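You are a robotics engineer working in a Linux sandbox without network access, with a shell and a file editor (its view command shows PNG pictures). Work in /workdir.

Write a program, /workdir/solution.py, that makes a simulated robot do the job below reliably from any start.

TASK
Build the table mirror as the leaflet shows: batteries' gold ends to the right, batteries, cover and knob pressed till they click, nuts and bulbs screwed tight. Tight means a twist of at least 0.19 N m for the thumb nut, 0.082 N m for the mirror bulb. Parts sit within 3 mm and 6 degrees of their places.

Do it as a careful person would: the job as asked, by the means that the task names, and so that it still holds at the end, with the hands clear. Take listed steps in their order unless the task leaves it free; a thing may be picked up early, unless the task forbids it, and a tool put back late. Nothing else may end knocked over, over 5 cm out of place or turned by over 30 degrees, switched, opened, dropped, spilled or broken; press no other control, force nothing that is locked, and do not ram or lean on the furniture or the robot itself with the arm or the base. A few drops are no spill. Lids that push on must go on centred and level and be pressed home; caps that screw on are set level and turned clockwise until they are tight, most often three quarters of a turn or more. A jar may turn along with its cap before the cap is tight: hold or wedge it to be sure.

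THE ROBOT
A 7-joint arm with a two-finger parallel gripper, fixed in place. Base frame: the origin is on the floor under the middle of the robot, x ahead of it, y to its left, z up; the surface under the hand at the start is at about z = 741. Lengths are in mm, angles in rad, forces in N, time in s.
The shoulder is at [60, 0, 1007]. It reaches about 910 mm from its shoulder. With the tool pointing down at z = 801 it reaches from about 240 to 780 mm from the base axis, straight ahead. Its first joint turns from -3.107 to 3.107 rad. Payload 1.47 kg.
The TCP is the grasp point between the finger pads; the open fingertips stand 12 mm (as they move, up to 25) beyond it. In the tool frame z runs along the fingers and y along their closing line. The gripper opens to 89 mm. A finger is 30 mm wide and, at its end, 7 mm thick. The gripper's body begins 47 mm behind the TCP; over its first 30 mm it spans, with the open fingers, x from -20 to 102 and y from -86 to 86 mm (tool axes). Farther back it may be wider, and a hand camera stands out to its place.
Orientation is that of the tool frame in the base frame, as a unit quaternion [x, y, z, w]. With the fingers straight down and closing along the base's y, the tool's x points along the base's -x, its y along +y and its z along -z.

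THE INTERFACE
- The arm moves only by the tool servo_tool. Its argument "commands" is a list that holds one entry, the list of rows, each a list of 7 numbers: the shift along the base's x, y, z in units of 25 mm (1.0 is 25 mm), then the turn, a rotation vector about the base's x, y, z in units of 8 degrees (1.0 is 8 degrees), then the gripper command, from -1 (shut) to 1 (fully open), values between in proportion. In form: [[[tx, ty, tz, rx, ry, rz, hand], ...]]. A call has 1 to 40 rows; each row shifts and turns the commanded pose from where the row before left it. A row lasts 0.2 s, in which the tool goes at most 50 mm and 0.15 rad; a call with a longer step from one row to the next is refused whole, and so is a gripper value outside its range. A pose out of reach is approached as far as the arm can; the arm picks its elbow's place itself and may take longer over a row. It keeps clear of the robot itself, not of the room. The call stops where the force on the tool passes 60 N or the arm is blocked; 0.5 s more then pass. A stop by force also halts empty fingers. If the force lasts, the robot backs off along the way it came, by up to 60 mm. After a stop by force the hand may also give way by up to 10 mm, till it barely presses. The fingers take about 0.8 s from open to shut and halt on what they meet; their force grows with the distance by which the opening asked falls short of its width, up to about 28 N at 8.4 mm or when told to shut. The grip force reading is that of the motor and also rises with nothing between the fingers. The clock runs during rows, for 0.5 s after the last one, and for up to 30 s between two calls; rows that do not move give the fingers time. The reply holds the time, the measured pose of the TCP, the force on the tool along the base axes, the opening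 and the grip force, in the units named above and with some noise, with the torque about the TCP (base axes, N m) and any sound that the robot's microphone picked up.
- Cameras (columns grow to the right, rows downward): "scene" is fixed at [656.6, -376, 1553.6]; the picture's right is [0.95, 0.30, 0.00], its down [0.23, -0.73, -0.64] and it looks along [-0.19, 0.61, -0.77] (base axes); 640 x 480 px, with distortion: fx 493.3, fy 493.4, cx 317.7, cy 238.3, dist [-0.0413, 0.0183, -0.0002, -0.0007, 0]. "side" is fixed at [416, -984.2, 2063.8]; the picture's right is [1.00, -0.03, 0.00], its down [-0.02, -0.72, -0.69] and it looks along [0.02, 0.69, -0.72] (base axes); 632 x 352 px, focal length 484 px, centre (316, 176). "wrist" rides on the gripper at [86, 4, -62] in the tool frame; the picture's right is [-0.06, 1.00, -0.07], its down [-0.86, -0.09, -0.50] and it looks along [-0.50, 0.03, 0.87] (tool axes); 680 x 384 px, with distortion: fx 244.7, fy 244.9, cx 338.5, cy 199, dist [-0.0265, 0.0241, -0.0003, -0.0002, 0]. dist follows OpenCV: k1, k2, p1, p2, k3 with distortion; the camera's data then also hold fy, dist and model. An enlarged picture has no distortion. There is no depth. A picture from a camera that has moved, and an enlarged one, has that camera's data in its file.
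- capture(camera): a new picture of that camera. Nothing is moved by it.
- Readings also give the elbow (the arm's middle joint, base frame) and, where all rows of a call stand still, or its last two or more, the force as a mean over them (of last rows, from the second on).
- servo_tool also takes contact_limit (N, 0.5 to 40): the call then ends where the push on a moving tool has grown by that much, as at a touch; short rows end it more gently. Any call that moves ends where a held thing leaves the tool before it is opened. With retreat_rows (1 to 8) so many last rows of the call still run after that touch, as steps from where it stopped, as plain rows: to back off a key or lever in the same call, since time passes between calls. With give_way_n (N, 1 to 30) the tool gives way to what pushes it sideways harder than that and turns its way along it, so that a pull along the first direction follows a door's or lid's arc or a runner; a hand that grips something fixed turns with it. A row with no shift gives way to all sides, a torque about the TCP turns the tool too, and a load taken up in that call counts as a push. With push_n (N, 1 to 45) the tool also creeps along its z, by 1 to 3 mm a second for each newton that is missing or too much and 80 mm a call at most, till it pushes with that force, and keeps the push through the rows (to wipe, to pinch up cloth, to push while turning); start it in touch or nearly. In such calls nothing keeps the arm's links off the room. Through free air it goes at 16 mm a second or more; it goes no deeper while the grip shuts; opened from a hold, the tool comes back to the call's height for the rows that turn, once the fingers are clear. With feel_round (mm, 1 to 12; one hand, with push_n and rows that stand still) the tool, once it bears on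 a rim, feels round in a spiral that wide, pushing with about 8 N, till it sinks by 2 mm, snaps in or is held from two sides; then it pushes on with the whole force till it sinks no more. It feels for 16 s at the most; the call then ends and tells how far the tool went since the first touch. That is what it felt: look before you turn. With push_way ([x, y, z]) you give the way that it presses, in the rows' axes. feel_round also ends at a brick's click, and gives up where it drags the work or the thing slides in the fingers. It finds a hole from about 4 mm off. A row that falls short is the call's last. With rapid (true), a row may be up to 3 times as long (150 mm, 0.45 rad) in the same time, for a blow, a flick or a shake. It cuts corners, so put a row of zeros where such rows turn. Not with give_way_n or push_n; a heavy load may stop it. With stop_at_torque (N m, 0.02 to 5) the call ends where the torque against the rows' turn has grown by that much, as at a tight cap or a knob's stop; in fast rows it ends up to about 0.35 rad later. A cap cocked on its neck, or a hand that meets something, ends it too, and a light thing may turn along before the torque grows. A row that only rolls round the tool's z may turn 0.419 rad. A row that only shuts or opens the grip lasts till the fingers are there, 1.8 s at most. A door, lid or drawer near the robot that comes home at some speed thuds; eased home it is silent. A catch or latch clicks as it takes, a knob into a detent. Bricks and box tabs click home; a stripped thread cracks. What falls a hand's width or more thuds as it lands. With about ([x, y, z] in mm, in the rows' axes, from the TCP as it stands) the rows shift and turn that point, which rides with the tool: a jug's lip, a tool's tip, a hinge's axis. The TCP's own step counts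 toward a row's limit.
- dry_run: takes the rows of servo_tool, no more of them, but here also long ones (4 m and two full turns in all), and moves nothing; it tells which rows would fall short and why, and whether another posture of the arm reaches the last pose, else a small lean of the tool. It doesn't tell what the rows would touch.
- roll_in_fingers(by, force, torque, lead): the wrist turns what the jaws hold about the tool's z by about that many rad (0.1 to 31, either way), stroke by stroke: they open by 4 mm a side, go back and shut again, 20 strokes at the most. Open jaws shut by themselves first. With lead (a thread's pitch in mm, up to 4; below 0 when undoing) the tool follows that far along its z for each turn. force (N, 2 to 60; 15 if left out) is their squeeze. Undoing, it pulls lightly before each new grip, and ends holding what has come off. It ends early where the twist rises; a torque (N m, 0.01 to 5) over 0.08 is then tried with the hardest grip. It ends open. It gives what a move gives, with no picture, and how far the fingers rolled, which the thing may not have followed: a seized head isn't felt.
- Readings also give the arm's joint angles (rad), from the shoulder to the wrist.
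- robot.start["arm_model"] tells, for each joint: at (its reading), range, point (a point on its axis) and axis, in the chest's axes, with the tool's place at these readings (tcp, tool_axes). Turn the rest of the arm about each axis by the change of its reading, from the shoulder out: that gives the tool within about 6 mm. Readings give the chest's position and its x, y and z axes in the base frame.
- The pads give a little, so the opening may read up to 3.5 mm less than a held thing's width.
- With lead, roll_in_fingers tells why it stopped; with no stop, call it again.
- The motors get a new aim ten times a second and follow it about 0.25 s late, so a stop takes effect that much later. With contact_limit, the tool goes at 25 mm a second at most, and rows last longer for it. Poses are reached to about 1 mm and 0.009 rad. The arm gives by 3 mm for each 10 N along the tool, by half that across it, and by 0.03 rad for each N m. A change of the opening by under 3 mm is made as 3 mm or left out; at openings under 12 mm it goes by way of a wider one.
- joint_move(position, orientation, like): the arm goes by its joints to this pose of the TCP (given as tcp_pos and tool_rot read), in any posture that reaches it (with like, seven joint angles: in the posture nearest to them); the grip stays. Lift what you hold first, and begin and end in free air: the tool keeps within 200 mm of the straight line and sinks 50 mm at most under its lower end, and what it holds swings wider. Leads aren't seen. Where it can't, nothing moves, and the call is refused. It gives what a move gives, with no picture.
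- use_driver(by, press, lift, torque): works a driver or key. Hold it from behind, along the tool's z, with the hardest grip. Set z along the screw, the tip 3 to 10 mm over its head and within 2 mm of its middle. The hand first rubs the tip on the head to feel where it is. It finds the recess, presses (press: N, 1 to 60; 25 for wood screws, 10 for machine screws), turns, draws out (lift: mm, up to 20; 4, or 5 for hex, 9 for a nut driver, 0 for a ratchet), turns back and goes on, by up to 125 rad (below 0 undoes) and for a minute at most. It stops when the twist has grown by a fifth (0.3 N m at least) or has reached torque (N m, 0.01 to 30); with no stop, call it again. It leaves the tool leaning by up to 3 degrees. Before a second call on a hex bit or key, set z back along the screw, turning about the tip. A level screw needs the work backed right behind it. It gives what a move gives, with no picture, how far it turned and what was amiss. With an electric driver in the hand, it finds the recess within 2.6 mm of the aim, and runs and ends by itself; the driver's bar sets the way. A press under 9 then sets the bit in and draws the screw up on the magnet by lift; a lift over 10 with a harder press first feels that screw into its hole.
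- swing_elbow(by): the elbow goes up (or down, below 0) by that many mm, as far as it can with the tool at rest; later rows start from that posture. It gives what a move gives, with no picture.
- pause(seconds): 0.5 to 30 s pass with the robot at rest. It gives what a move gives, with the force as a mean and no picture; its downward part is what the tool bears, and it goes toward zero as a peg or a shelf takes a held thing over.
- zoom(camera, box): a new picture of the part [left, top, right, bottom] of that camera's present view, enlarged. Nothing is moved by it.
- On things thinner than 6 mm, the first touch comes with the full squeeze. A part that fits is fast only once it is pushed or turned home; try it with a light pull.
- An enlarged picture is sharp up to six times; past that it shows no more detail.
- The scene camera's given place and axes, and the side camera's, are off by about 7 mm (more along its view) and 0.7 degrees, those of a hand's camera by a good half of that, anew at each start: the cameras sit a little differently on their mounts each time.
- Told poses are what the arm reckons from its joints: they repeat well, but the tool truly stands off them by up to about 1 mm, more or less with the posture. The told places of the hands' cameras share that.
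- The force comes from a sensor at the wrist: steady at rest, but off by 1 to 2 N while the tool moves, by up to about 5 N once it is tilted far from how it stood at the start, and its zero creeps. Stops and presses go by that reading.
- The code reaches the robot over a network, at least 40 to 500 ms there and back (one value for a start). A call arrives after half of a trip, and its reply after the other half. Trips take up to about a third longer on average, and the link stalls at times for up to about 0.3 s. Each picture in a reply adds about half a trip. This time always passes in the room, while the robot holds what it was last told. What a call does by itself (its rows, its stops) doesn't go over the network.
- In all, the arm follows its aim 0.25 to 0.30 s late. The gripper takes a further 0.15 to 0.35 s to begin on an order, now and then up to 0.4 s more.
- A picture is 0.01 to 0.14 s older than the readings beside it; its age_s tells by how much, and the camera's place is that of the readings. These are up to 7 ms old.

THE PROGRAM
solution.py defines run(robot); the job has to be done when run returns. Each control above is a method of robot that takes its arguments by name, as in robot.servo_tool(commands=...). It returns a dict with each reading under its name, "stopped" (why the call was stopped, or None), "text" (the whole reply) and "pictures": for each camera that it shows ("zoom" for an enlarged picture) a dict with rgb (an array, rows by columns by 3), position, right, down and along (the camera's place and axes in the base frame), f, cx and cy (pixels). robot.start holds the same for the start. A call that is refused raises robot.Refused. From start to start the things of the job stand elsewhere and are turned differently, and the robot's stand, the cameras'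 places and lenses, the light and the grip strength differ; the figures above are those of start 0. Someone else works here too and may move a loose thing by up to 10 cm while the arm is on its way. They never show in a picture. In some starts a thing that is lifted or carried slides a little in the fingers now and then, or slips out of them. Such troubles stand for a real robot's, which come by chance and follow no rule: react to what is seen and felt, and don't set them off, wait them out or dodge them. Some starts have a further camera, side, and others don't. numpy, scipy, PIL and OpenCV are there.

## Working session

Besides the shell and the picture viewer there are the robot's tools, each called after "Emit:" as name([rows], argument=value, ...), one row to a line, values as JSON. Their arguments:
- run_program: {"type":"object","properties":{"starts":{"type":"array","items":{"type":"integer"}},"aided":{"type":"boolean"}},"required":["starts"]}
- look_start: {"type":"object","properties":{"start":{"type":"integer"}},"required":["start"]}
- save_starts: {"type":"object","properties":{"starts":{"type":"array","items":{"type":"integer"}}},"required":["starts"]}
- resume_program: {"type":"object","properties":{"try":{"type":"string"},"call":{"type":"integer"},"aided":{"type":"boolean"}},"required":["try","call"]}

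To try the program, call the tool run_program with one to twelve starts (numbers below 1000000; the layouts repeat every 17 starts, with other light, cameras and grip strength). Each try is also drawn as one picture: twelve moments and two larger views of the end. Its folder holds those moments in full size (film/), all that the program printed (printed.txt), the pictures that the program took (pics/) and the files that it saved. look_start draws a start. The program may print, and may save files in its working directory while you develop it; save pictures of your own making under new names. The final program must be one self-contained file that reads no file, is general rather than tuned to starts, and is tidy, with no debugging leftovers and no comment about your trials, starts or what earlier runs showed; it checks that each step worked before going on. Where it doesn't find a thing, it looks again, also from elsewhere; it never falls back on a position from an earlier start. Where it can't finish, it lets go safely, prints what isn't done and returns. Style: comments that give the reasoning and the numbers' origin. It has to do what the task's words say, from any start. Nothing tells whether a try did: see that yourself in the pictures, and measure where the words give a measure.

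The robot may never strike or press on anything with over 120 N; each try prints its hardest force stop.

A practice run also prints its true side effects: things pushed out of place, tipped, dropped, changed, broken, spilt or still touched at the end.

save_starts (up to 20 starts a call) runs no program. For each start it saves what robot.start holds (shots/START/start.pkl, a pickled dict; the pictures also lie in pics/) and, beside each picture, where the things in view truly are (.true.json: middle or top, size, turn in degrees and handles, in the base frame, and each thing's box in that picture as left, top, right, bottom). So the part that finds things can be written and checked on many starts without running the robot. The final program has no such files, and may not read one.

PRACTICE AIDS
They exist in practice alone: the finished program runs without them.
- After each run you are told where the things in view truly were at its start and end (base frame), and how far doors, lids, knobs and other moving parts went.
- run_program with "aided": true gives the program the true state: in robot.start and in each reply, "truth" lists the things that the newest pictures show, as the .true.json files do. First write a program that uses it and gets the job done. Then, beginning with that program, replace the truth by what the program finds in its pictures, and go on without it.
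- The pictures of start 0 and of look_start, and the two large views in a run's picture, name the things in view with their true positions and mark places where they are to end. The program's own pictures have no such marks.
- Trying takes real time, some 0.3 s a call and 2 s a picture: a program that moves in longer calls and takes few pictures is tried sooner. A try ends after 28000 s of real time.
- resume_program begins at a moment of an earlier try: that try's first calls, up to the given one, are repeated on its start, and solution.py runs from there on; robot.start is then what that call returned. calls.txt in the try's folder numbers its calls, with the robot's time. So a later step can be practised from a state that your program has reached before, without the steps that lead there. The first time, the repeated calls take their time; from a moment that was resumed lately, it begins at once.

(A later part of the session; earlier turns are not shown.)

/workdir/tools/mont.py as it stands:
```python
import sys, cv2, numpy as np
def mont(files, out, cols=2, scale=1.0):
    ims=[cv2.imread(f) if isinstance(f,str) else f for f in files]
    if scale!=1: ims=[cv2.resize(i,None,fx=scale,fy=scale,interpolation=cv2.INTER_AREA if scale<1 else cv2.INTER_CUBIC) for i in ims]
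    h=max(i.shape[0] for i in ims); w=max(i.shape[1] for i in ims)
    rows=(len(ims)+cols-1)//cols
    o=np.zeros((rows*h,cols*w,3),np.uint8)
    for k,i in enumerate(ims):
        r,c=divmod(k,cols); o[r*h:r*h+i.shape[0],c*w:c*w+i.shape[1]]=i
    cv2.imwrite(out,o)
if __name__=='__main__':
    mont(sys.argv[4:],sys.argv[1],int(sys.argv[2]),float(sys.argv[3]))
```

View /workdir/tmp/a.png

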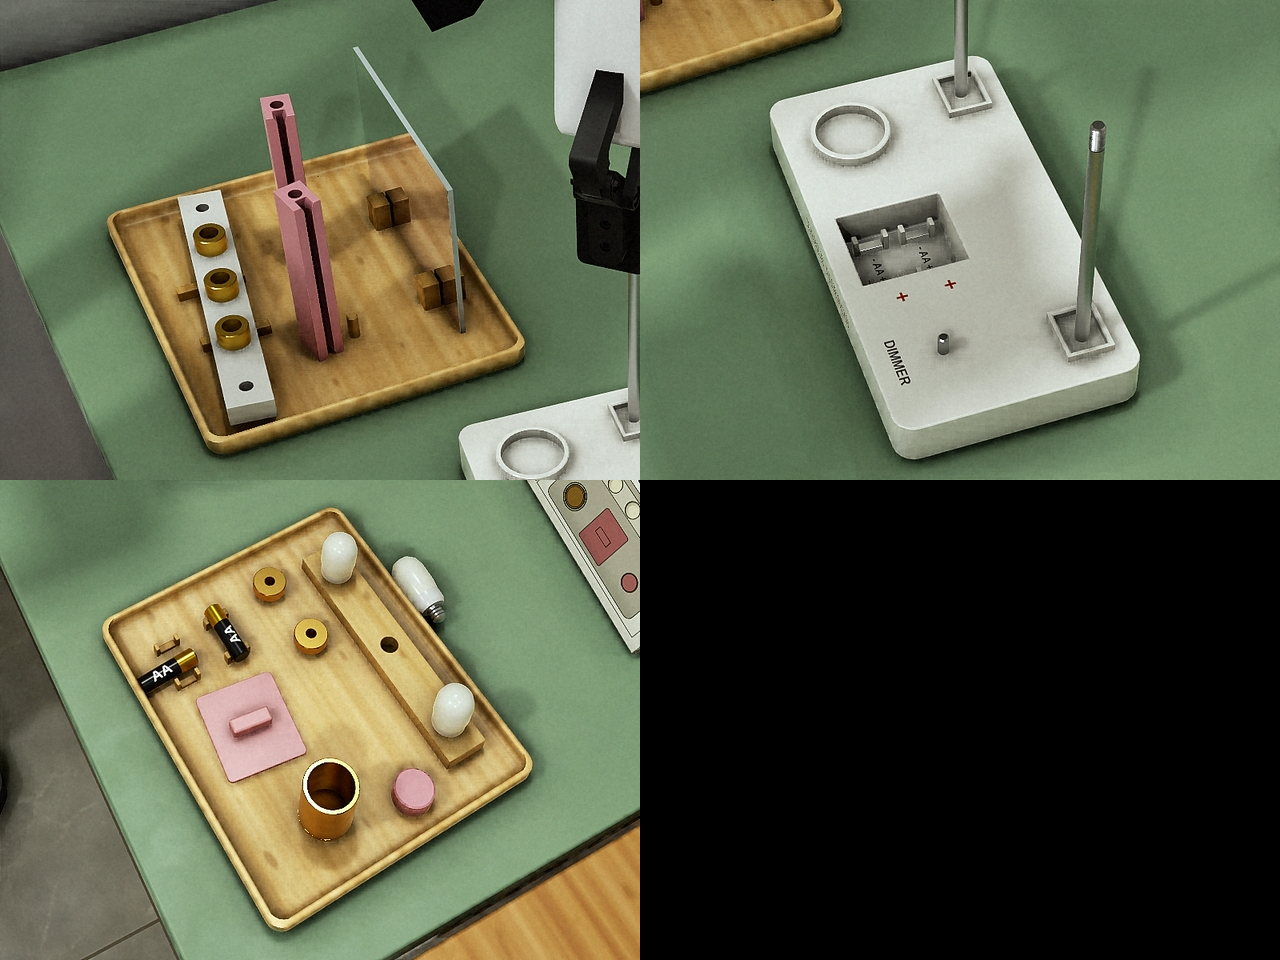

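```bash
cd /workdir; cat > tools/leaf.py <<'EOF'
import cv2, json, numpy as np
d='runs/002_start0/pics/'
def K(n):
    j=json.load(open(d+'%03d_zoom.json'%n)); return np.array([[j['f'],0,j['cx']],[0,j['f'],j['cy']],[0,0,1]])
src=np.float32([[363,12],[616,277],[381,464],[216,197]])
W,H=1800,1260
Hm=cv2.getPerspectiveTransform(src,np.float32([[0,0],[W,0],[W,H],[0,H]]))
out=cv2.warpPerspective(cv2.imread(d+'001_zoom.png'),Hm,(W,H),flags=cv2.INTER_CUBIC)
for n in range(2,8):
    M=Hm@K(1)@np.linalg.inv(K(n)); im=cv2.imread(d+'%03d_zoom.png'%n)
    o=cv2.warpPerspective(im,M,(W,H),flags=cv2.INTER_CUBIC); m=cv2.warpPerspective(np.ones(im.shape[:2],np.uint8),M,(W,H),flags=cv2.INTER_NEAREST)
    m=cv2.erode(m,np.ones((7,7)))
    out[m>0]=o[m>0]
cv2.imwrite('tmp/leaf.png',out)
EOF
python3 tools/leaf.py
python3 - <<'EOF'
import json,glob
for s in range(20):
    T={}
    for cam in ('scene','side','wrist'):
        try: j=json.load(open(f'/workdir/shots/{s}/pics/000_{cam}.true.json'))
        except Exception as e: print('no',cam); continue
        for t in j['things']: T[(t['name'],tuple(t['centre']))]=t
    print('START',s,len(T))
    print('; '.join('%s %s y%d t%d'%(t['name'].split()[-1][:5],[int(x) for x in t['centre']],t['yaw'],t['tilt']) for t in T.values()))
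EOF
python3 tools/mont.py tmp/a.png 3 1 shots/{1,2,3,4,5,6,7,8,9}/pics/000_scene.png; ls shots/*/pics/*side.png
```

```text
START 0 16
base [430, 304, 832] y-53 t0; pilla [130, 511, 807] y-56 t0; pilla [181, 430, 807] y-34 t0; pane [206, 534, 804] y133 t0; bar [109, 436, 767] y125 t0; cup [643, -75, 772] y48 t0; batte [539, 30, 756] y138 t9; batte [506, -11, 752] y51 t9; cover [576, -31, 752] y-140 t0; nut [558, 81, 752] y104 t0; nut [600, 47, 752] y-142 t0; bulb [605, 103, 778] y74 t0; bulb [671, 112, 754] y-132 t88; bulb [710, 9, 778] y150 t0; knob [697, -45, 754] y176 t0; leafl [788, 339, 874] y-54 t0
START 1 16
base [447, 401, 845] y-40 t0; pilla [89, 646, 817] y-54 t0; pilla [236, 575, 817] y-57 t0; pane [206, 666, 814] y143 t0; bar [104, 549, 771] y133 t0; cup [741, 73, 777] y-11 t0; batte [619, 307, 755] y-126 t9; batte [578, 162, 755] y-96 t9; cover [645, 146, 755] y-87 t0; nut [751, 207, 755] y-66 t0; nut [690, 220, 755] y-180 t0; bulb [659, 303, 784] y90 t0; bulb [730, 262, 784] y-144 t0; bulb [809, 167, 762] y-52 t90; knob [617, 234, 756] y-47 t0; tray [689, 192, 752] y-30 t0
START 2 16
base [530, 241, 829] y-53 t0; pilla [295, 495, 804] y-55 t0; pilla [344, 395, 804] y-41 t0; pane [384, 487, 800] y125 t0; bar [267, 418, 762] y115 t0; cup [692, -158, 767] y-74 t0; batte [624, 8, 750] y121 t9; batte [676, -10, 746] y143 t9; cover [659, -87, 746] y77 t0; nut [646, 48, 746] y175 t0; nut [726, -66, 746] y155 t0; bulb [682, 18, 753] y-103 t90; bulb [750, -2, 773] y30 t0; bulb [815, -103, 770] y-24 t0; knob [760, -95, 748] y9 t0; tray [318, 441, 748] y-55 t0
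START 3 16
base [424, -83, 841] y-108 t0; pilla [504, 281, 815] y-106 t0; pilla [448, 152, 815] y-91 t0; pane [553, 183, 811] y74 t0; bar [395, 219, 771] y80 t0; cup [259, -470, 776] y85 t0; batte [311, -303, 755] y-26 t9; batte [267, -292, 759] y76 t9; cover [260, -391, 755] y2 t0; nut [374, -277, 755] y-118 t0; nut [369, -359, 755] y98 t0; bulb [417, -329, 782] y171 t0; bulb [399, -404, 782] y-12 t0; bulb [380, -479, 782] y32 t0; knob [332, -461, 756] y154 t0; tray [472, 207, 756] y-106 t0
START 4 16
base [453, 282, 837] y-67 t0; pilla [203, 588, 809] y-64 t0; pilla [291, 459, 809] y-49 t0; pane [327, 575, 806] y125 t0; bar [198, 497, 763] y129 t0; cup [612, -128, 769] y-50 t0; batte [544, 39, 751] y-54 t4; batte [647, 28, 747] y-73 t0; cover [551, -42, 747] y22 t0; nut [558, 103, 747] y154 t0; nut [685, -41, 747] y88 t0; bulb [598, 140, 772] y-77 t0; bulb [729, 103, 748] y26 t90; bulb [741, -67, 754] y120 t90; knob [663, -90, 748] y-3 t0; tray [255, 525, 748] y-55 t0
START 5 16
base [327, 448, 836] y-19 t0; pilla [-16, 638, 810] y-36 t0; pilla [73, 585, 810] y-38 t0; pane [79, 682, 807] y146 t0; bar [-4, 559, 767] y155 t0; cup [616, 141, 772] y13 t0; batte [479, 243, 755] y152 t9; batte [453, 195, 751] y-133 t9; cover [542, 177, 751] y25 t0; nut [625, 239, 751] y-129 t0; nut [571, 249, 751] y36 t0; bulb [495, 360, 758] y-41 t88; bulb [596, 301, 778] y162 t0; bulb [710, 274, 775] y104 t0; knob [498, 297, 753] y-65 t0; tray [560, 234, 749] y-28 t0
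START 6 16
base [417, 290, 838] y-43 t0; pilla [116, 506, 810] y-35 t0; pilla [168, 412, 810] y-55 t0; pane [195, 522, 807] y137 t0; bar [90, 401, 765] y-50 t0; cup [666, -34, 771] y-60 t0; batte [534, 141, 749] y47 t9; batte [539, 72, 749] y68 t9; cover [604, 32, 749] y149 t0; nut [581, 123, 749] y148 t0; nut [659, 128, 749] y-68 t0; bulb [608, 220, 774] y137 t0; bulb [711, 84, 756] y48 t90; bulb [792, 138, 750] y-141 t90; knob [723, 11, 751] y87 t0; tray [650, 77, 747] y-43 t0
START 7 16
base [441, 287, 839] y-126 t0; pilla [106, 571, 812] y-30 t0; pilla [231, 507, 812] y-46 t0; pane [207, 597, 809] y139 t0; bar [104, 493, 769] y-39 t0; cup [687, 28, 774] y-116 t0; batte [503, 165, 753] y37 t9; batte [618, -16, 753] y-140 t77; cover [556, 34, 753] y-120 t0; nut [566, 163, 753] y21 t0; nut [578, 94, 753] y74 t0; bulb [629, 56, 759] y-74 t90; bulb [648, 134, 780] y-145 t0; bulb [713, 108, 777] y-36 t0; knob [634, 21, 755] y-62 t0; tray [592, 82, 751] y-47 t0
START 8 16
base [405, 416, 843] y-24 t0; pilla [125, 609, 818] y-56 t0; pilla [184, 560, 818] y-29 t0; pane [193, 637, 814] y149 t0; bar [123, 521, 776] y144 t0; cup [641, 83, 781] y42 t0; batte [583, 241, 761] y59 t9; batte [640, 257, 761] y-169 t9; cover [610, 155, 761] y-152 t0; nut [626, 311, 761] y23 t0; nut [666, 201, 761] y96 t0; bulb [632, 371, 762] y141 t90; bulb [724, 338, 762] y21 t88; bulb [777, 138, 769] y-124 t95; knob [727, 126, 762] y-93 t0; tray [152, 568, 762] y-31 t0
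START 9 16
base [483, -35, 843] y-101 t0; pilla [426, 320, 816] y-84 t0; pilla [409, 202, 816] y-85 t0; pane [491, 279, 813] y99 t0; bar [350, 252, 772] y99 t0; cup [362, -432, 778] y28 t0; batte [420, -267, 756] y12 t9; batte [374, -264, 760] y87 t9; cover [395, -352, 756] y130 t0; nut [459, -235, 756] y46 t0; nut [460, -436, 756] y-176 t0; bulb [528, -272, 784] y-72 t0; bulb [525, -349, 784] y100 t0; bulb [521, -427, 784] y-125 t0; knob [453, -317, 758] y165 t0; tray [447, -346, 754] y-93 t0
START 10 16
base [500, -73, 824] y-103 t0; pilla [425, 293, 799] y-83 t0; pilla [407, 209, 799] y-91 t0; pane [486, 261, 796] y93 t0; bar [355, 250, 757] y84 t0; cup [375, -474, 762] y-104 t0; batte [390, -296, 742] y-7 t9; batte [337, -300, 746] y95 t9; cover [361, -381, 742] y167 t0; nut [419, -267, 742] y-160 t0; nut [442, -356, 742] y80 t0; bulb [483, -287, 768] y-131 t0; bulb [526, -360, 776] y-97 t0; bulb [535, -460, 776] y-112 t0; knob [433, -449, 744] y-84 t0; leafl [782, -225, 863] y-108 t0
START 11 16
base [494, 230, 847] y-52 t0; pilla [234, 475, 820] y-54 t0; pilla [276, 377, 820] y-71 t0; pane [305, 467, 817] y121 t0; bar [199, 396, 778] y109 t0; cup [641, -175, 783] y25 t0; batte [563, -26, 762] y-133 t9; batte [673, -83, 762] y131 t9; cover [585, -110, 762] y43 t0; nut [726, -129, 762] y23 t0; nut [651, -14, 762] y-143 t0; bulb [660, 128, 764] y43 t94; bulb [693, -9, 789] y65 t0; bulb [767, -103, 786] y-43 t0; knob [575, 39, 763] y-71 t0; tray [234, 424, 763] y-59 t0
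START 12 16
base [470, 221, 834] y-82 t0; pilla [261, 502, 809] y-72 t0; pilla [320, 402, 809] y-55 t0; pane [326, 496, 806] y124 t0; bar [207, 417, 768] y124 t0; cup [634, -131, 773] y43 t0; batte [567, 3, 757] y118 t9; batte [528, -17, 757] y118 t9; cover [581, -82, 753] y-72 t0; nut [677, -66, 753] y-155 t0; nut [633, -47, 753] y71 t0; bulb [606, 124, 754] y-3 t90; bulb [703, 43, 787] y152 t0; bulb [725, -78, 779] y-33 t0; knob [619, 25, 754] y-178 t0; tray [626, -48, 751] y-62 t0
START 13 16
base [449, -69, 833] y-80 t0; pilla [415, 301, 805] y-102 t0; pilla [398, 161, 805] y-110 t0; pane [469, 242, 802] y87 t0; bar [310, 260, 761] y-92 t0; cup [417, -486, 766] y-169 t0; batte [401, -311, 744] y13 t9; batte [357, -331, 744] y97 t9; cover [403, -404, 745] y-128 t0; nut [474, -317, 745] y63 t0; nut [485, -484, 745] y-79 t0; bulb [530, -297, 773] y-134 t0; bulb [541, -375, 773] y-160 t0; bulb [640, -490, 745] y1 t90; knob [496, -354, 746] y-98 t0; tray [383, 247, 746] y-93 t0
START 14 16
base [445, 454, 836] y-19 t0; pilla [123, 646, 810] y-46 t0; pilla [189, 534, 810] y-63 t0; pane [231, 643, 807] y118 t0; bar [117, 578, 769] y122 t0; cup [657, 83, 774] y22 t0; batte [549, 202, 758] y141 t9; batte [521, 169, 754] y72 t9; cover [589, 118, 754] y57 t0; nut [565, 233, 754] y-92 t0; nut [604, 207, 754] y101 t0; bulb [613, 281, 780] y160 t0; bulb [670, 235, 780] y-177 t0; bulb [759, 162, 777] y-84 t0; knob [688, 139, 755] y-40 t0; tray [623, 179, 752] y-39 t0
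START 15 16
base [519, -51, 826] y-97 t0; pilla [358, 289, 801] y-82 t0; pilla [394, 211, 801] y-84 t0; pane [449, 256, 799] y100 t0; bar [319, 235, 762] y-74 t0; cup [451, -495, 766] y-90 t0; batte [471, -313, 747] y91 t9; batte [409, -326, 747] y-138 t4; cover [452, -415, 747] y-158 t0; nut [511, -292, 747] y63 t0; nut [517, -353, 747] y167 t0; bulb [514, -328, 756] y64 t100; bulb [563, -361, 772] y167 t0; bulb [574, -471, 754] y-88 t94; knob [502, -478, 748] y-13 t0; tray [494, -378, 745] y-76 t0
START 16 16
base [509, 398, 842] y-126 t0; pilla [214, 627, 816] y-23 t0; pilla [277, 525, 816] y-36 t0; pane [281, 635, 813] y131 t0; bar [179, 542, 774] y129 t0; cup [774, 148, 779] y-116 t0; batte [610, 227, 762] y146 t9; batte [585, 189, 758] y70 t9; cover [682, 137, 758] y44 t0; nut [602, 286, 758] y114 t0; nut [722, 181, 758] y41 t0; bulb [668, 313, 785] y-174 t0; bulb [730, 271, 785] y120 t0; bulb [756, 198, 767] y-126 t96; knob [701, 221, 760] y-99 t0; tray [219, 582, 760] y-49 t0
START 17 16
base [430, 304, 832] y-53 t0; pilla [130, 511, 807] y-56 t0; pilla [181, 430, 807] y-35 t0; pane [206, 534, 804] y133 t0; bar [110, 436, 767] y125 t0; cup [643, -76, 772] y48 t0; batte [539, 30, 756] y138 t9; batte [506, -12, 752] y51 t9; cover [576, -31, 752] y-140 t0; nut [558, 80, 752] y104 t0; nut [600, 47, 752] y-142 t0; bulb [605, 103, 778] y74 t0; bulb [674, 115, 754] y-142 t93; bulb [710, 8, 778] y150 t0; knob [697, -45, 754] y176 t0; tray [610, 3, 750] y-42 t0
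START 18 16
base [447, 401, 845] y-40 t0; pilla [89, 646, 817] y-54 t0; pilla [236, 575, 817] y-57 t0; pane [206, 666, 814] y143 t0; bar [104, 549, 771] y133 t0; cup [741, 73, 777] y-11 t0; batte [619, 307, 755] y-126 t9; batte [578, 162, 755] y-96 t9; cover [645, 146, 755] y-87 t0; nut [751, 207, 755] y-66 t0; nut [690, 220, 755] y-180 t0; bulb [659, 303, 784] y90 t0; bulb [730, 262, 784] y-144 t0; bulb [809, 167, 762] y-52 t90; knob [617, 234, 756] y-47 t0; tray [689, 192, 752] y-30 t0
START 19 16
base [530, 241, 829] y-53 t0; pilla [295, 495, 804] y-55 t0; pilla [344, 395, 804] y-41 t0; pane [384, 487, 800] y125 t0; bar [267, 418, 762] y115 t0; cup [692, -158, 767] y-74 t0; batte [624, 8, 750] y121 t9; batte [676, -10, 746] y143 t9; cover [659, -87, 746] y77 t0; nut [646, 48, 746] y175 t0; nut [726, -66, 746] y155 t0; bulb [682, 18, 753] y-103 t90; bulb [750, -2, 773] y30 t0; bulb [815, -103, 770] y-24 t0; knob [760, -95, 748] y9 t0; tray [687, -40, 744] y-59 t0
shots/0/pics/000_side.png
shots/1/pics/000_side.png
shots/10/pics/000_side.png
shots/11/pics/000_side.png
shots/12/pics/000_side.png
shots/13/pics/000_side.png
shots/14/pics/000_side.png
shots/15/pics/000_side.png
shots/16/pics/000_side.png
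shots/17/pics/000_side.png
shots/18/pics/000_side.png
shots/19/pics/000_side.png
shots/2/pics/000_side.png
shots/3/pics/000_side.png
shots/4/pics/000_side.png
shots/5/pics/000_side.png
shots/6/pics/000_side.png
shots/7/pics/000_side.png
shots/8/pics/000_side.png
shots/9/pics/000_side.png
```

View /workdir/tmp/leaf.png

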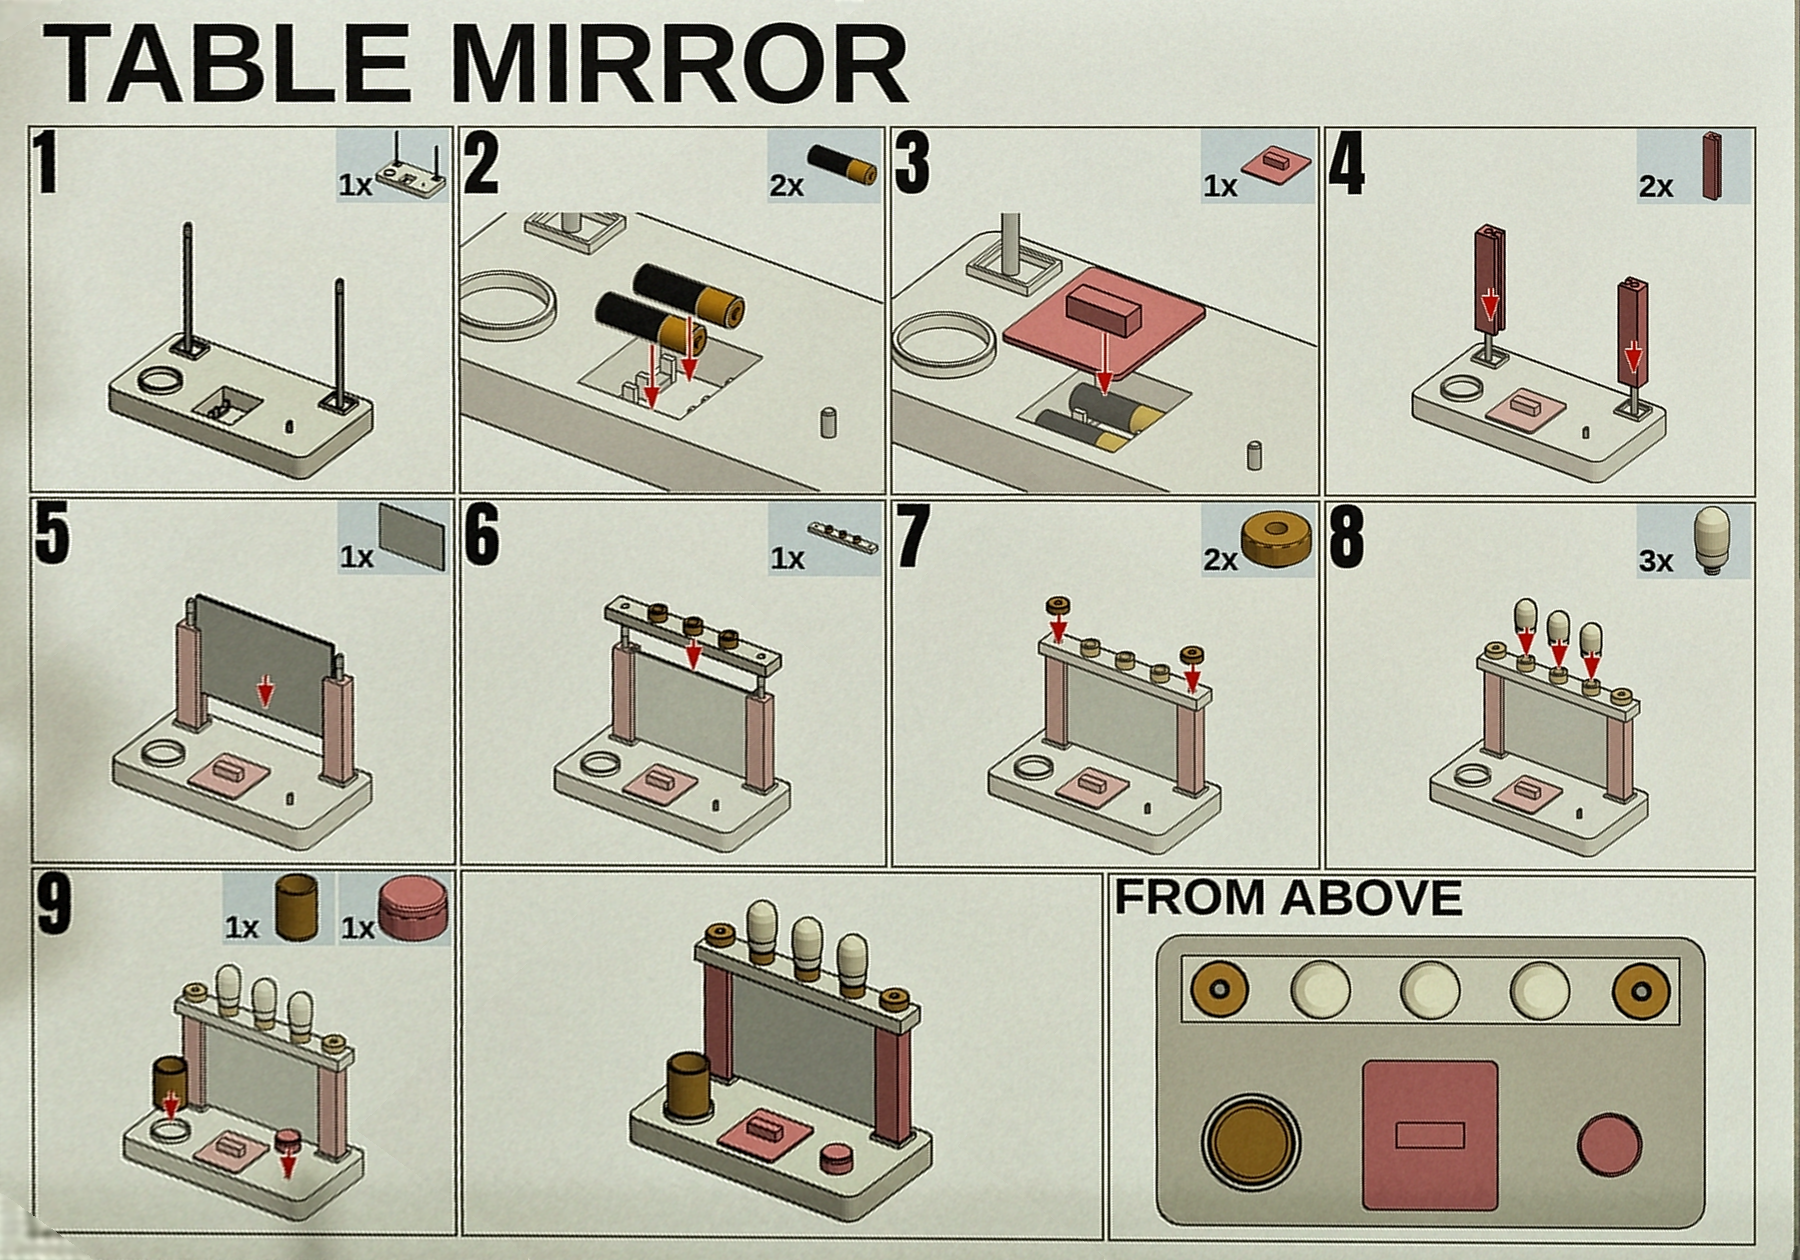

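View /workdir/tmp/a.png

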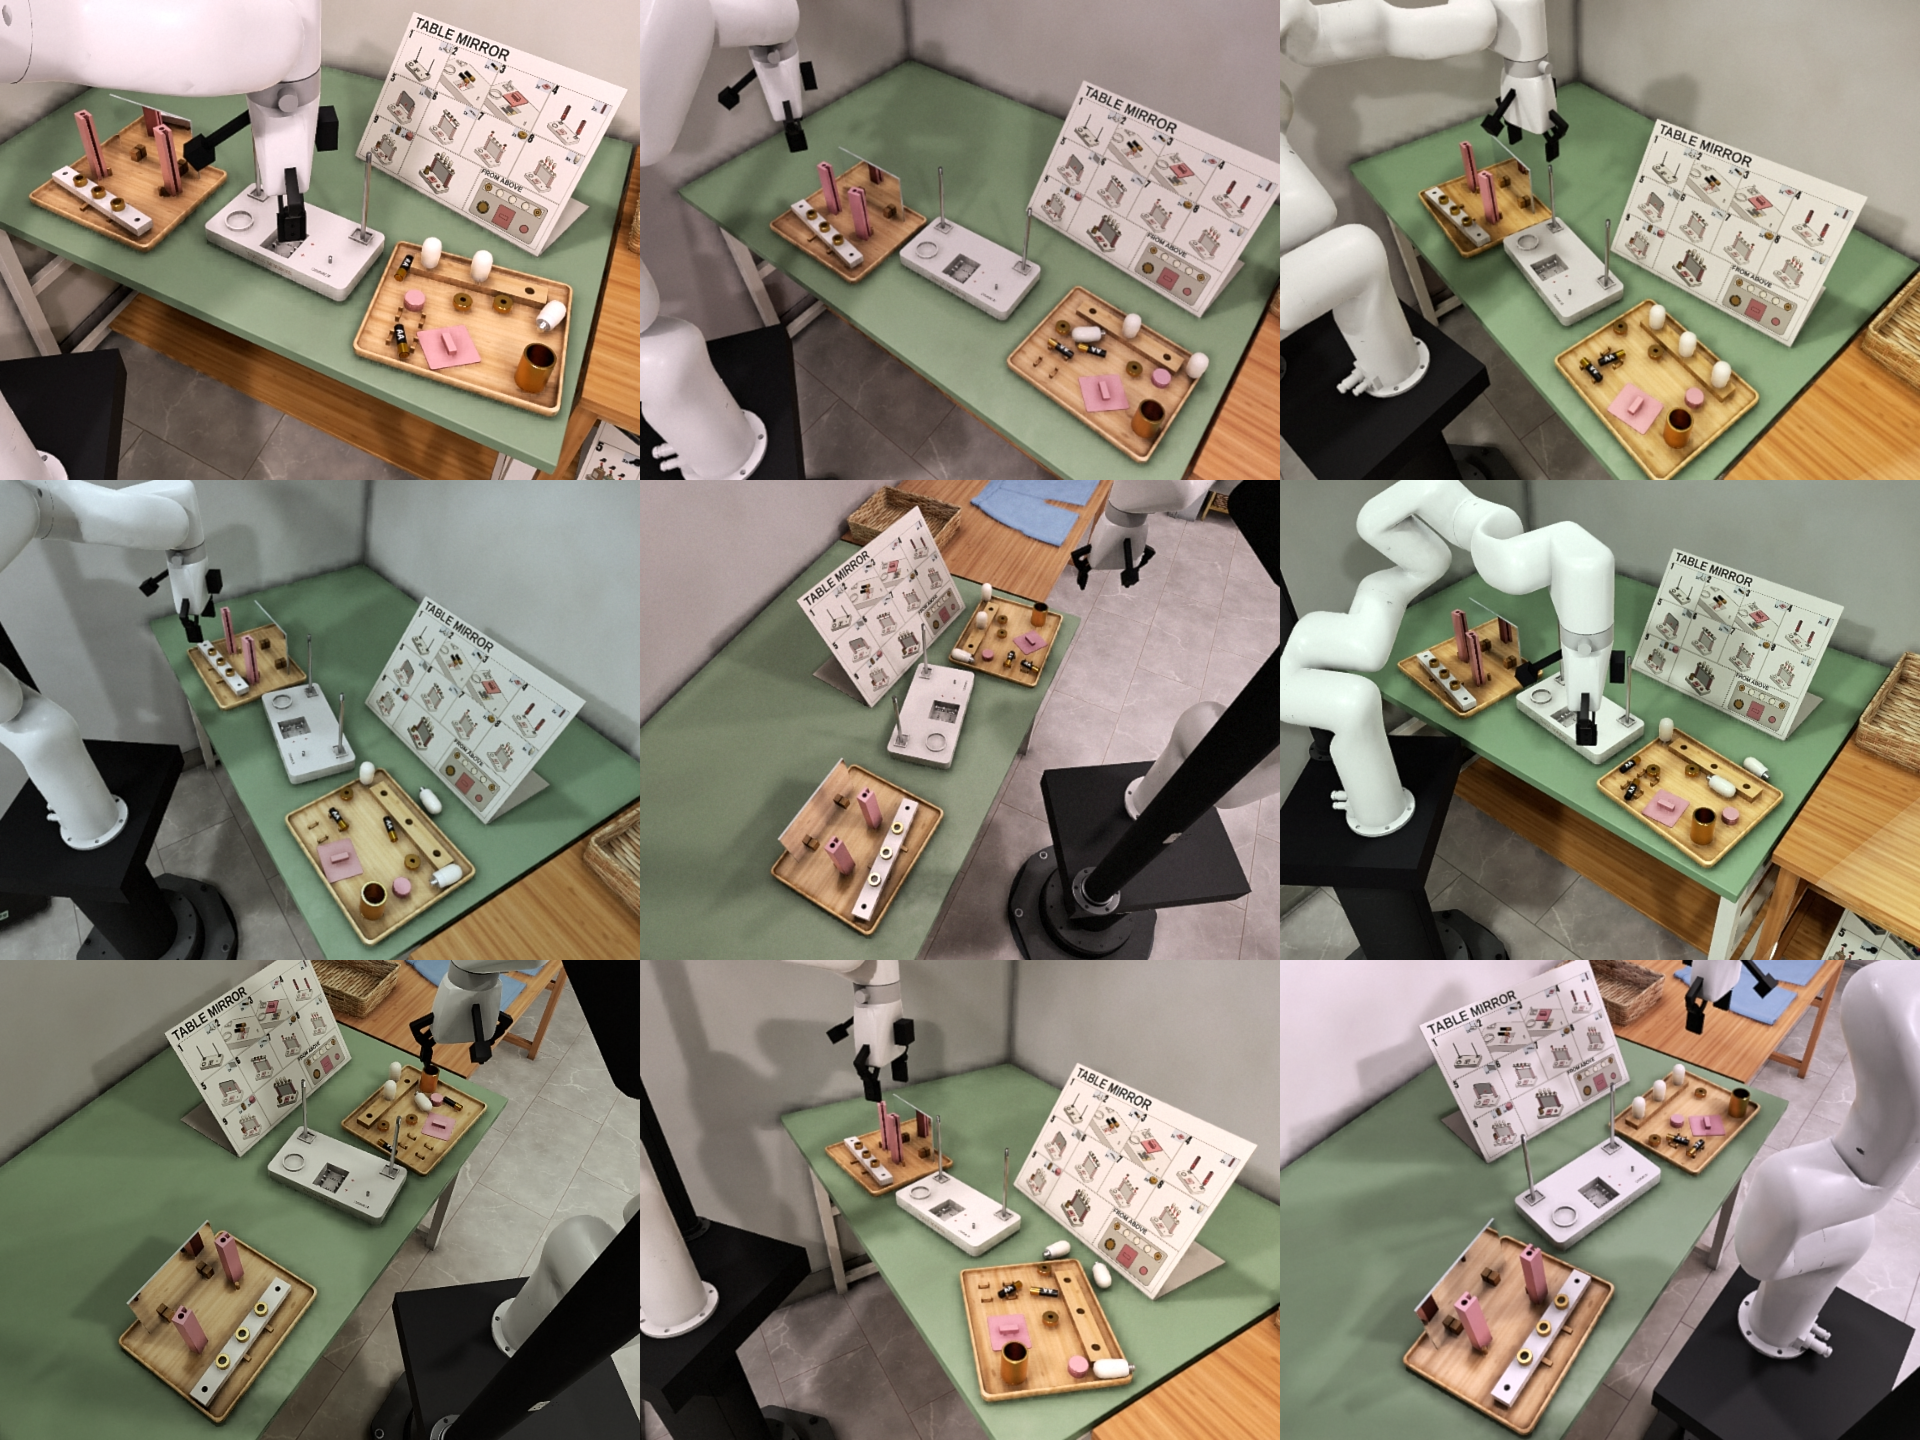

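```bash
cd /workdir; python3 tools/mont.py tmp/a.png 3 1 shots/{10,11,12,13,14,15,16,17,18}/pics/000_scene.png
python3 - <<'EOF'
import json,glob,pickle,numpy as np
for s in range(20):
    T={}
    for cam in ('scene','side','wrist'):
        j=json.load(open(f'/workdir/shots/{s}/pics/000_{cam}.true.json'))
        for t in j['things']: T[t['name']]=t
    st=pickle.load(open(f'/workdir/shots/{s}/start.pkl','rb'))
    print(s, ' '.join('%s%s'%(t['name'].split()[-1][:4],'x'.join(str(int(x)) for x in t['size'])) for t in T.values()), 'z',T['table mirror base']['foot_top_z'][0])
for s in range(20):
    st=pickle.load(open(f'/workdir/shots/{s}/start.pkl','rb'))
    w=st['pictures']['wrist']
    print(s, st['tcp_pos'],st['tool_rot'],st['joint angles'],st['chest position'],st['pictures']['scene']['position'],w['f'],w['rgb'].shape)
EOF
```

```text
0 base246x132x181 pill25x19x123 pane173x4x117 bar223x30x27 cup38x38x52 batt46x13x13 cove60x68x13 nut26x26x13 bulb26x26x58 knob28x28x16 leaf420x193x265 z 741.0
1 base281x151x207 pill28x22x140 pane197x4x134 bar255x35x31 cup43x43x59 batt52x15x15 cove69x78x15 nut29x29x15 bulb30x30x66 knob32x32x18 tray292x248x22 z 742.0
2 base256x138x189 pill26x20x128 pane180x4x122 bar233x32x29 cup39x39x54 batt48x14x14 cove63x71x14 nut27x27x14 bulb28x28x61 knob30x30x17 tray266x227x27 z 734.0
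3 base269x145x199 pill27x21x134 pane189x4x128 bar244x33x30 cup41x41x57 batt50x14x14 cove66x74x14 nut28x28x14 bulb29x29x64 knob31x31x18 tray279x238x28 z 742.0
4 base278x150x206 pill28x21x139 pane196x4x133 bar253x34x31 cup43x43x59 batt52x15x15 cove69x77x15 nut29x29x15 bulb30x30x66 knob32x32x18 tray289x246x29 z 734.0
5 base264x142x195 pill26x20x132 pane186x4x126 bar240x32x29 cup41x41x56 batt49x14x14 cove65x73x14 nut27x27x14 bulb28x28x62 knob30x30x17 tray274x233x20 z 739.0
6 base274x148x203 pill27x21x137 pane193x4x131 bar249x34x31 cup42x42x58 batt51x15x15 cove68x76x15 nut28x28x15 bulb30x30x65 knob32x32x18 tray285x243x21 z 736.0
7 base266x143x196 pill27x20x133 pane187x4x127 bar241x33x30 cup41x41x56 batt50x14x14 cove65x74x14 nut28x28x14 bulb29x29x63 knob31x31x17 tray276x235x20 z 741.0
8 base254x137x187 pill25x20x127 pane178x4x121 bar230x31x28 cup39x39x54 batt47x14x14 cove62x70x14 nut26x26x14 bulb27x27x60 knob29x29x17 tray263x224x26 z 749.0
9 base269x145x199 pill27x21x135 pane189x4x128 bar244x33x30 cup41x41x57 batt50x14x14 cove66x75x14 nut28x28x14 bulb29x29x64 knob31x31x18 tray280x238x21 z 744.0
10 base253x136x187 pill25x19x127 pane178x4x121 bar230x31x28 cup39x39x54 batt47x14x14 cove62x70x14 nut26x26x14 bulb27x27x60 knob29x29x17 leaf420x193x265 z 731.0
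11 base263x141x194 pill26x20x131 pane185x4x125 bar238x32x29 cup40x40x56 batt49x14x14 cove65x73x14 nut27x27x14 bulb28x28x62 knob30x30x17 tray273x232x27 z 750.0
12 base252x136x186 pill25x19x126 pane178x4x120 bar229x31x28 cup39x39x53 batt47x14x14 cove62x70x14 nut26x26x14 bulb27x27x60 knob29x29x17 tray262x223x19 z 741.0
13 base273x147x202 pill27x21x137 pane192x4x130 bar248x34x30 cup42x42x58 batt51x15x15 cove67x76x15 nut28x28x15 bulb29x29x65 knob32x32x18 tray284x242x28 z 732.0
14 base253x136x187 pill25x19x126 pane178x4x120 bar229x31x28 cup39x39x53 batt47x14x14 cove62x70x14 nut26x26x14 bulb27x27x60 knob29x29x17 tray262x223x19 z 742.0
15 base244x131x180 pill24x19x122 pane172x4x116 bar221x30x27 cup38x38x52 batt46x13x13 cove60x68x13 nut25x25x13 bulb26x26x58 knob28x28x16 tray253x216x19 z 736.0
16 base258x139x190 pill26x20x129 pane181x4x123 bar234x32x29 cup40x40x55 batt48x14x14 cove63x71x14 nut27x27x14 bulb28x28x61 knob30x30x17 tray268x228x27 z 746.0
17 base246x132x181 pill25x19x123 pane173x4x117 bar223x30x27 cup38x38x52 batt46x13x13 cove60x68x13 nut26x26x13 bulb26x26x58 knob28x28x16 tray255x217x19 z 741.0
18 base281x151x207 pill28x22x140 pane197x4x134 bar255x35x31 cup43x43x59 batt52x15x15 cove69x78x15 nut29x29x15 bulb30x30x66 knob32x32x18 tray292x248x22 z 742.0
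19 base256x138x189 pill26x20x128 pane180x4x122 bar233x32x29 cup39x39x54 batt48x14x14 cove63x71x14 nut27x27x14 bulb28x28x61 knob30x30x17 tray266x227x20 z 734.0
0 [448.5, 289.6, 1040.0] [0.001, 1.0, -0.001, 0.0] [0.599, 0.017, 0.044, 1.81, -0.002, 1.314, -2.498] [0.0, 0.1, 1007.1] [ 656.6 -376.  1553.6] 244.7 (384, 680, 3)
1 [417.5, 179.4, 1019.3] [0.0, 1.0, 0.0, 0.0] [1.229, -0.344, -0.667, 2.155, -0.22, 1.267, -2.484] [-0.1, -0.0, 1007.1] [ 371.4 -361.9 1469.6] 223.0 (384, 680, 3)
2 [259.8, 443.1, 994.9] [-0.001, 1.0, 0.0, -0.001] [1.147, 0.038, 0.0, 1.915, 0.002, 1.189, -1.997] [0.2, -0.1, 1007.0] [ 317.7 -435.5 1551.7] 234.5 (384, 680, 3)
3 [463.2, 5.9, 1005.0] [-0.001, 1.0, 0.0, 0.0] [1.511, 1.073, -2.049, 2.105, 0.902, 1.676, 2.388] [0.1, -0.2, 1006.9] [-114.7 -597.2 1508.9] 246.7 (384, 680, 3)
4 [232.8, 334.5, 997.0] [0.0, 1.0, 0.0, 0.0] [1.066, -0.333, 0.026, 2.29, 0.009, 1.185, -2.054] [-0.0, 0.0, 1006.9] [ 560.3 -465.2 1517.5] 207.4 (384, 680, 3)
5 [457.8, 69.2, 1010.0] [0.001, 1.0, 0.0, 0.0] [1.611, -0.759, -1.098, 2.126, -0.665, 1.454, -2.396] [-0.0, -0.1, 1007.1] [-311.4  462.3 1653.2] 231.9 (384, 680, 3)
6 [462.2, -26.7, 1011.6] [-0.001, 1.0, -0.001, 0.0] [1.41, 1.094, -2.063, 2.086, 0.911, 1.712, 2.295] [0.3, 0.1, 1006.9] [ 521.6 -779.6 1646.2] 231.8 (384, 680, 3)
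7 [455.3, 84.2, 1036.1] [0.001, 1.0, 0.0, 0.0] [1.632, -0.724, -1.061, 2.063, -0.618, 1.501, -2.388] [-0.1, 0.0, 1007.0] [-226.7  389.6 1621.8] 262.7 (384, 680, 3)
8 [287.1, 383.6, 1040.3] [0.0, 1.0, 0.0, 0.0] [1.002, -0.113, 0.033, 1.955, 0.003, 1.3, -2.108] [-0.1, -0.1, 1007.0] [ 760.1 -368.8 1394.5] 196.4 (384, 680, 3)
9 [407.8, -297.1, 1049.0] [0.0, 1.0, 0.0, 0.0] [-0.635, -0.075, -0.068, 1.89, -0.005, 1.328, 2.44] [-0.1, 0.0, 1007.0] [  45.2  491.2 1544.8] 211.5 (384, 680, 3)
10 [458.0, -69.6, 1078.0] [0.0, 1.0, 0.0, 0.0] [-1.677, -0.766, 1.026, 1.939, 0.637, 1.646, 2.393] [-0.1, 0.2, 1007.1] [-274.  -683.2 1744.2] 219.7 (384, 680, 3)
11 [312.0, 264.5, 1004.5] [-0.001, 1.0, 0.0, 0.001] [0.787, -0.377, 0.019, 2.306, 0.007, 1.211, -2.34] [-0.0, 0.1, 1007.1] [ 258.9 -591.4 1394.3] 232.3 (384, 680, 3)
12 [471.3, -23.2, 1003.7] [0.0, 1.0, -0.002, 0.0] [1.396, -0.724, -1.134, 2.117, -0.656, 1.421, -2.644] [-0.0, 0.0, 1006.9] [ 300.  -541.3 1406. ] 239.1 (384, 680, 3)
13 [422.9, 169.1, 1074.9] [0.0, 1.0, 0.0, 0.0] [1.229, -0.353, -0.658, 2.002, -0.215, 1.424, -2.51] [0.0, 0.1, 1007.0] [-105.7 -694.5 1446.2] 209.7 (384, 680, 3)
14 [409.4, 224.2, 1040.5] [0.0, 1.0, 0.0, 0.0] [0.88, -0.225, -0.279, 2.058, -0.063, 1.302, -2.517] [-0.1, -0.0, 1007.1] [-291.8  449.5 1551.7] 222.9 (384, 680, 3)
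15 [429.5, -173.7, 1064.8] [0.004, 1.0, -0.001, -0.001] [-0.787, -0.253, 0.304, 2.012, 0.075, 1.374, 2.642] [-0.1, -0.1, 1007.0] [  -15.8 -1024.7  1610.1] 196.2 (384, 680, 3)
16 [374.3, 344.2, 1015.4] [-0.001, 1.0, 0.0, 0.0] [0.794, -0.038, 0.037, 1.943, 0.002, 1.237, -2.313] [0.0, 0.1, 1007.0] [ 890.4 -123.2 1543. ] 288.5 (384, 680, 3)
17 [364.8, -2.4, 1099.7] [0.002, 1.0, 0.0, 0.001] [1.374, -1.028, -0.723, 2.124, -0.632, 1.848, -2.391] [0.1, -0.1, 1006.9] [-198.8  397.7 1623.3] 238.0 (384, 680, 3)
18 [381.5, 141.5, 993.8] [0.0, 1.0, 0.0, 0.0] [1.119, -0.52, -0.595, 2.361, -0.3, 1.237, -2.454] [0.1, -0.0, 1006.9] [ 531.8 -466.3 1883.8] 215.3 (384, 680, 3)
19 [511.5, 16.5, 1024.8] [-0.001, 1.0, -0.002, 0.001] [1.602, -0.557, -1.279, 1.944, -0.541, 1.401, -2.67] [-0.1, -0.0, 1007.1] [-109.4  479.3 1526. ] 260.4 (384, 680, 3)
```

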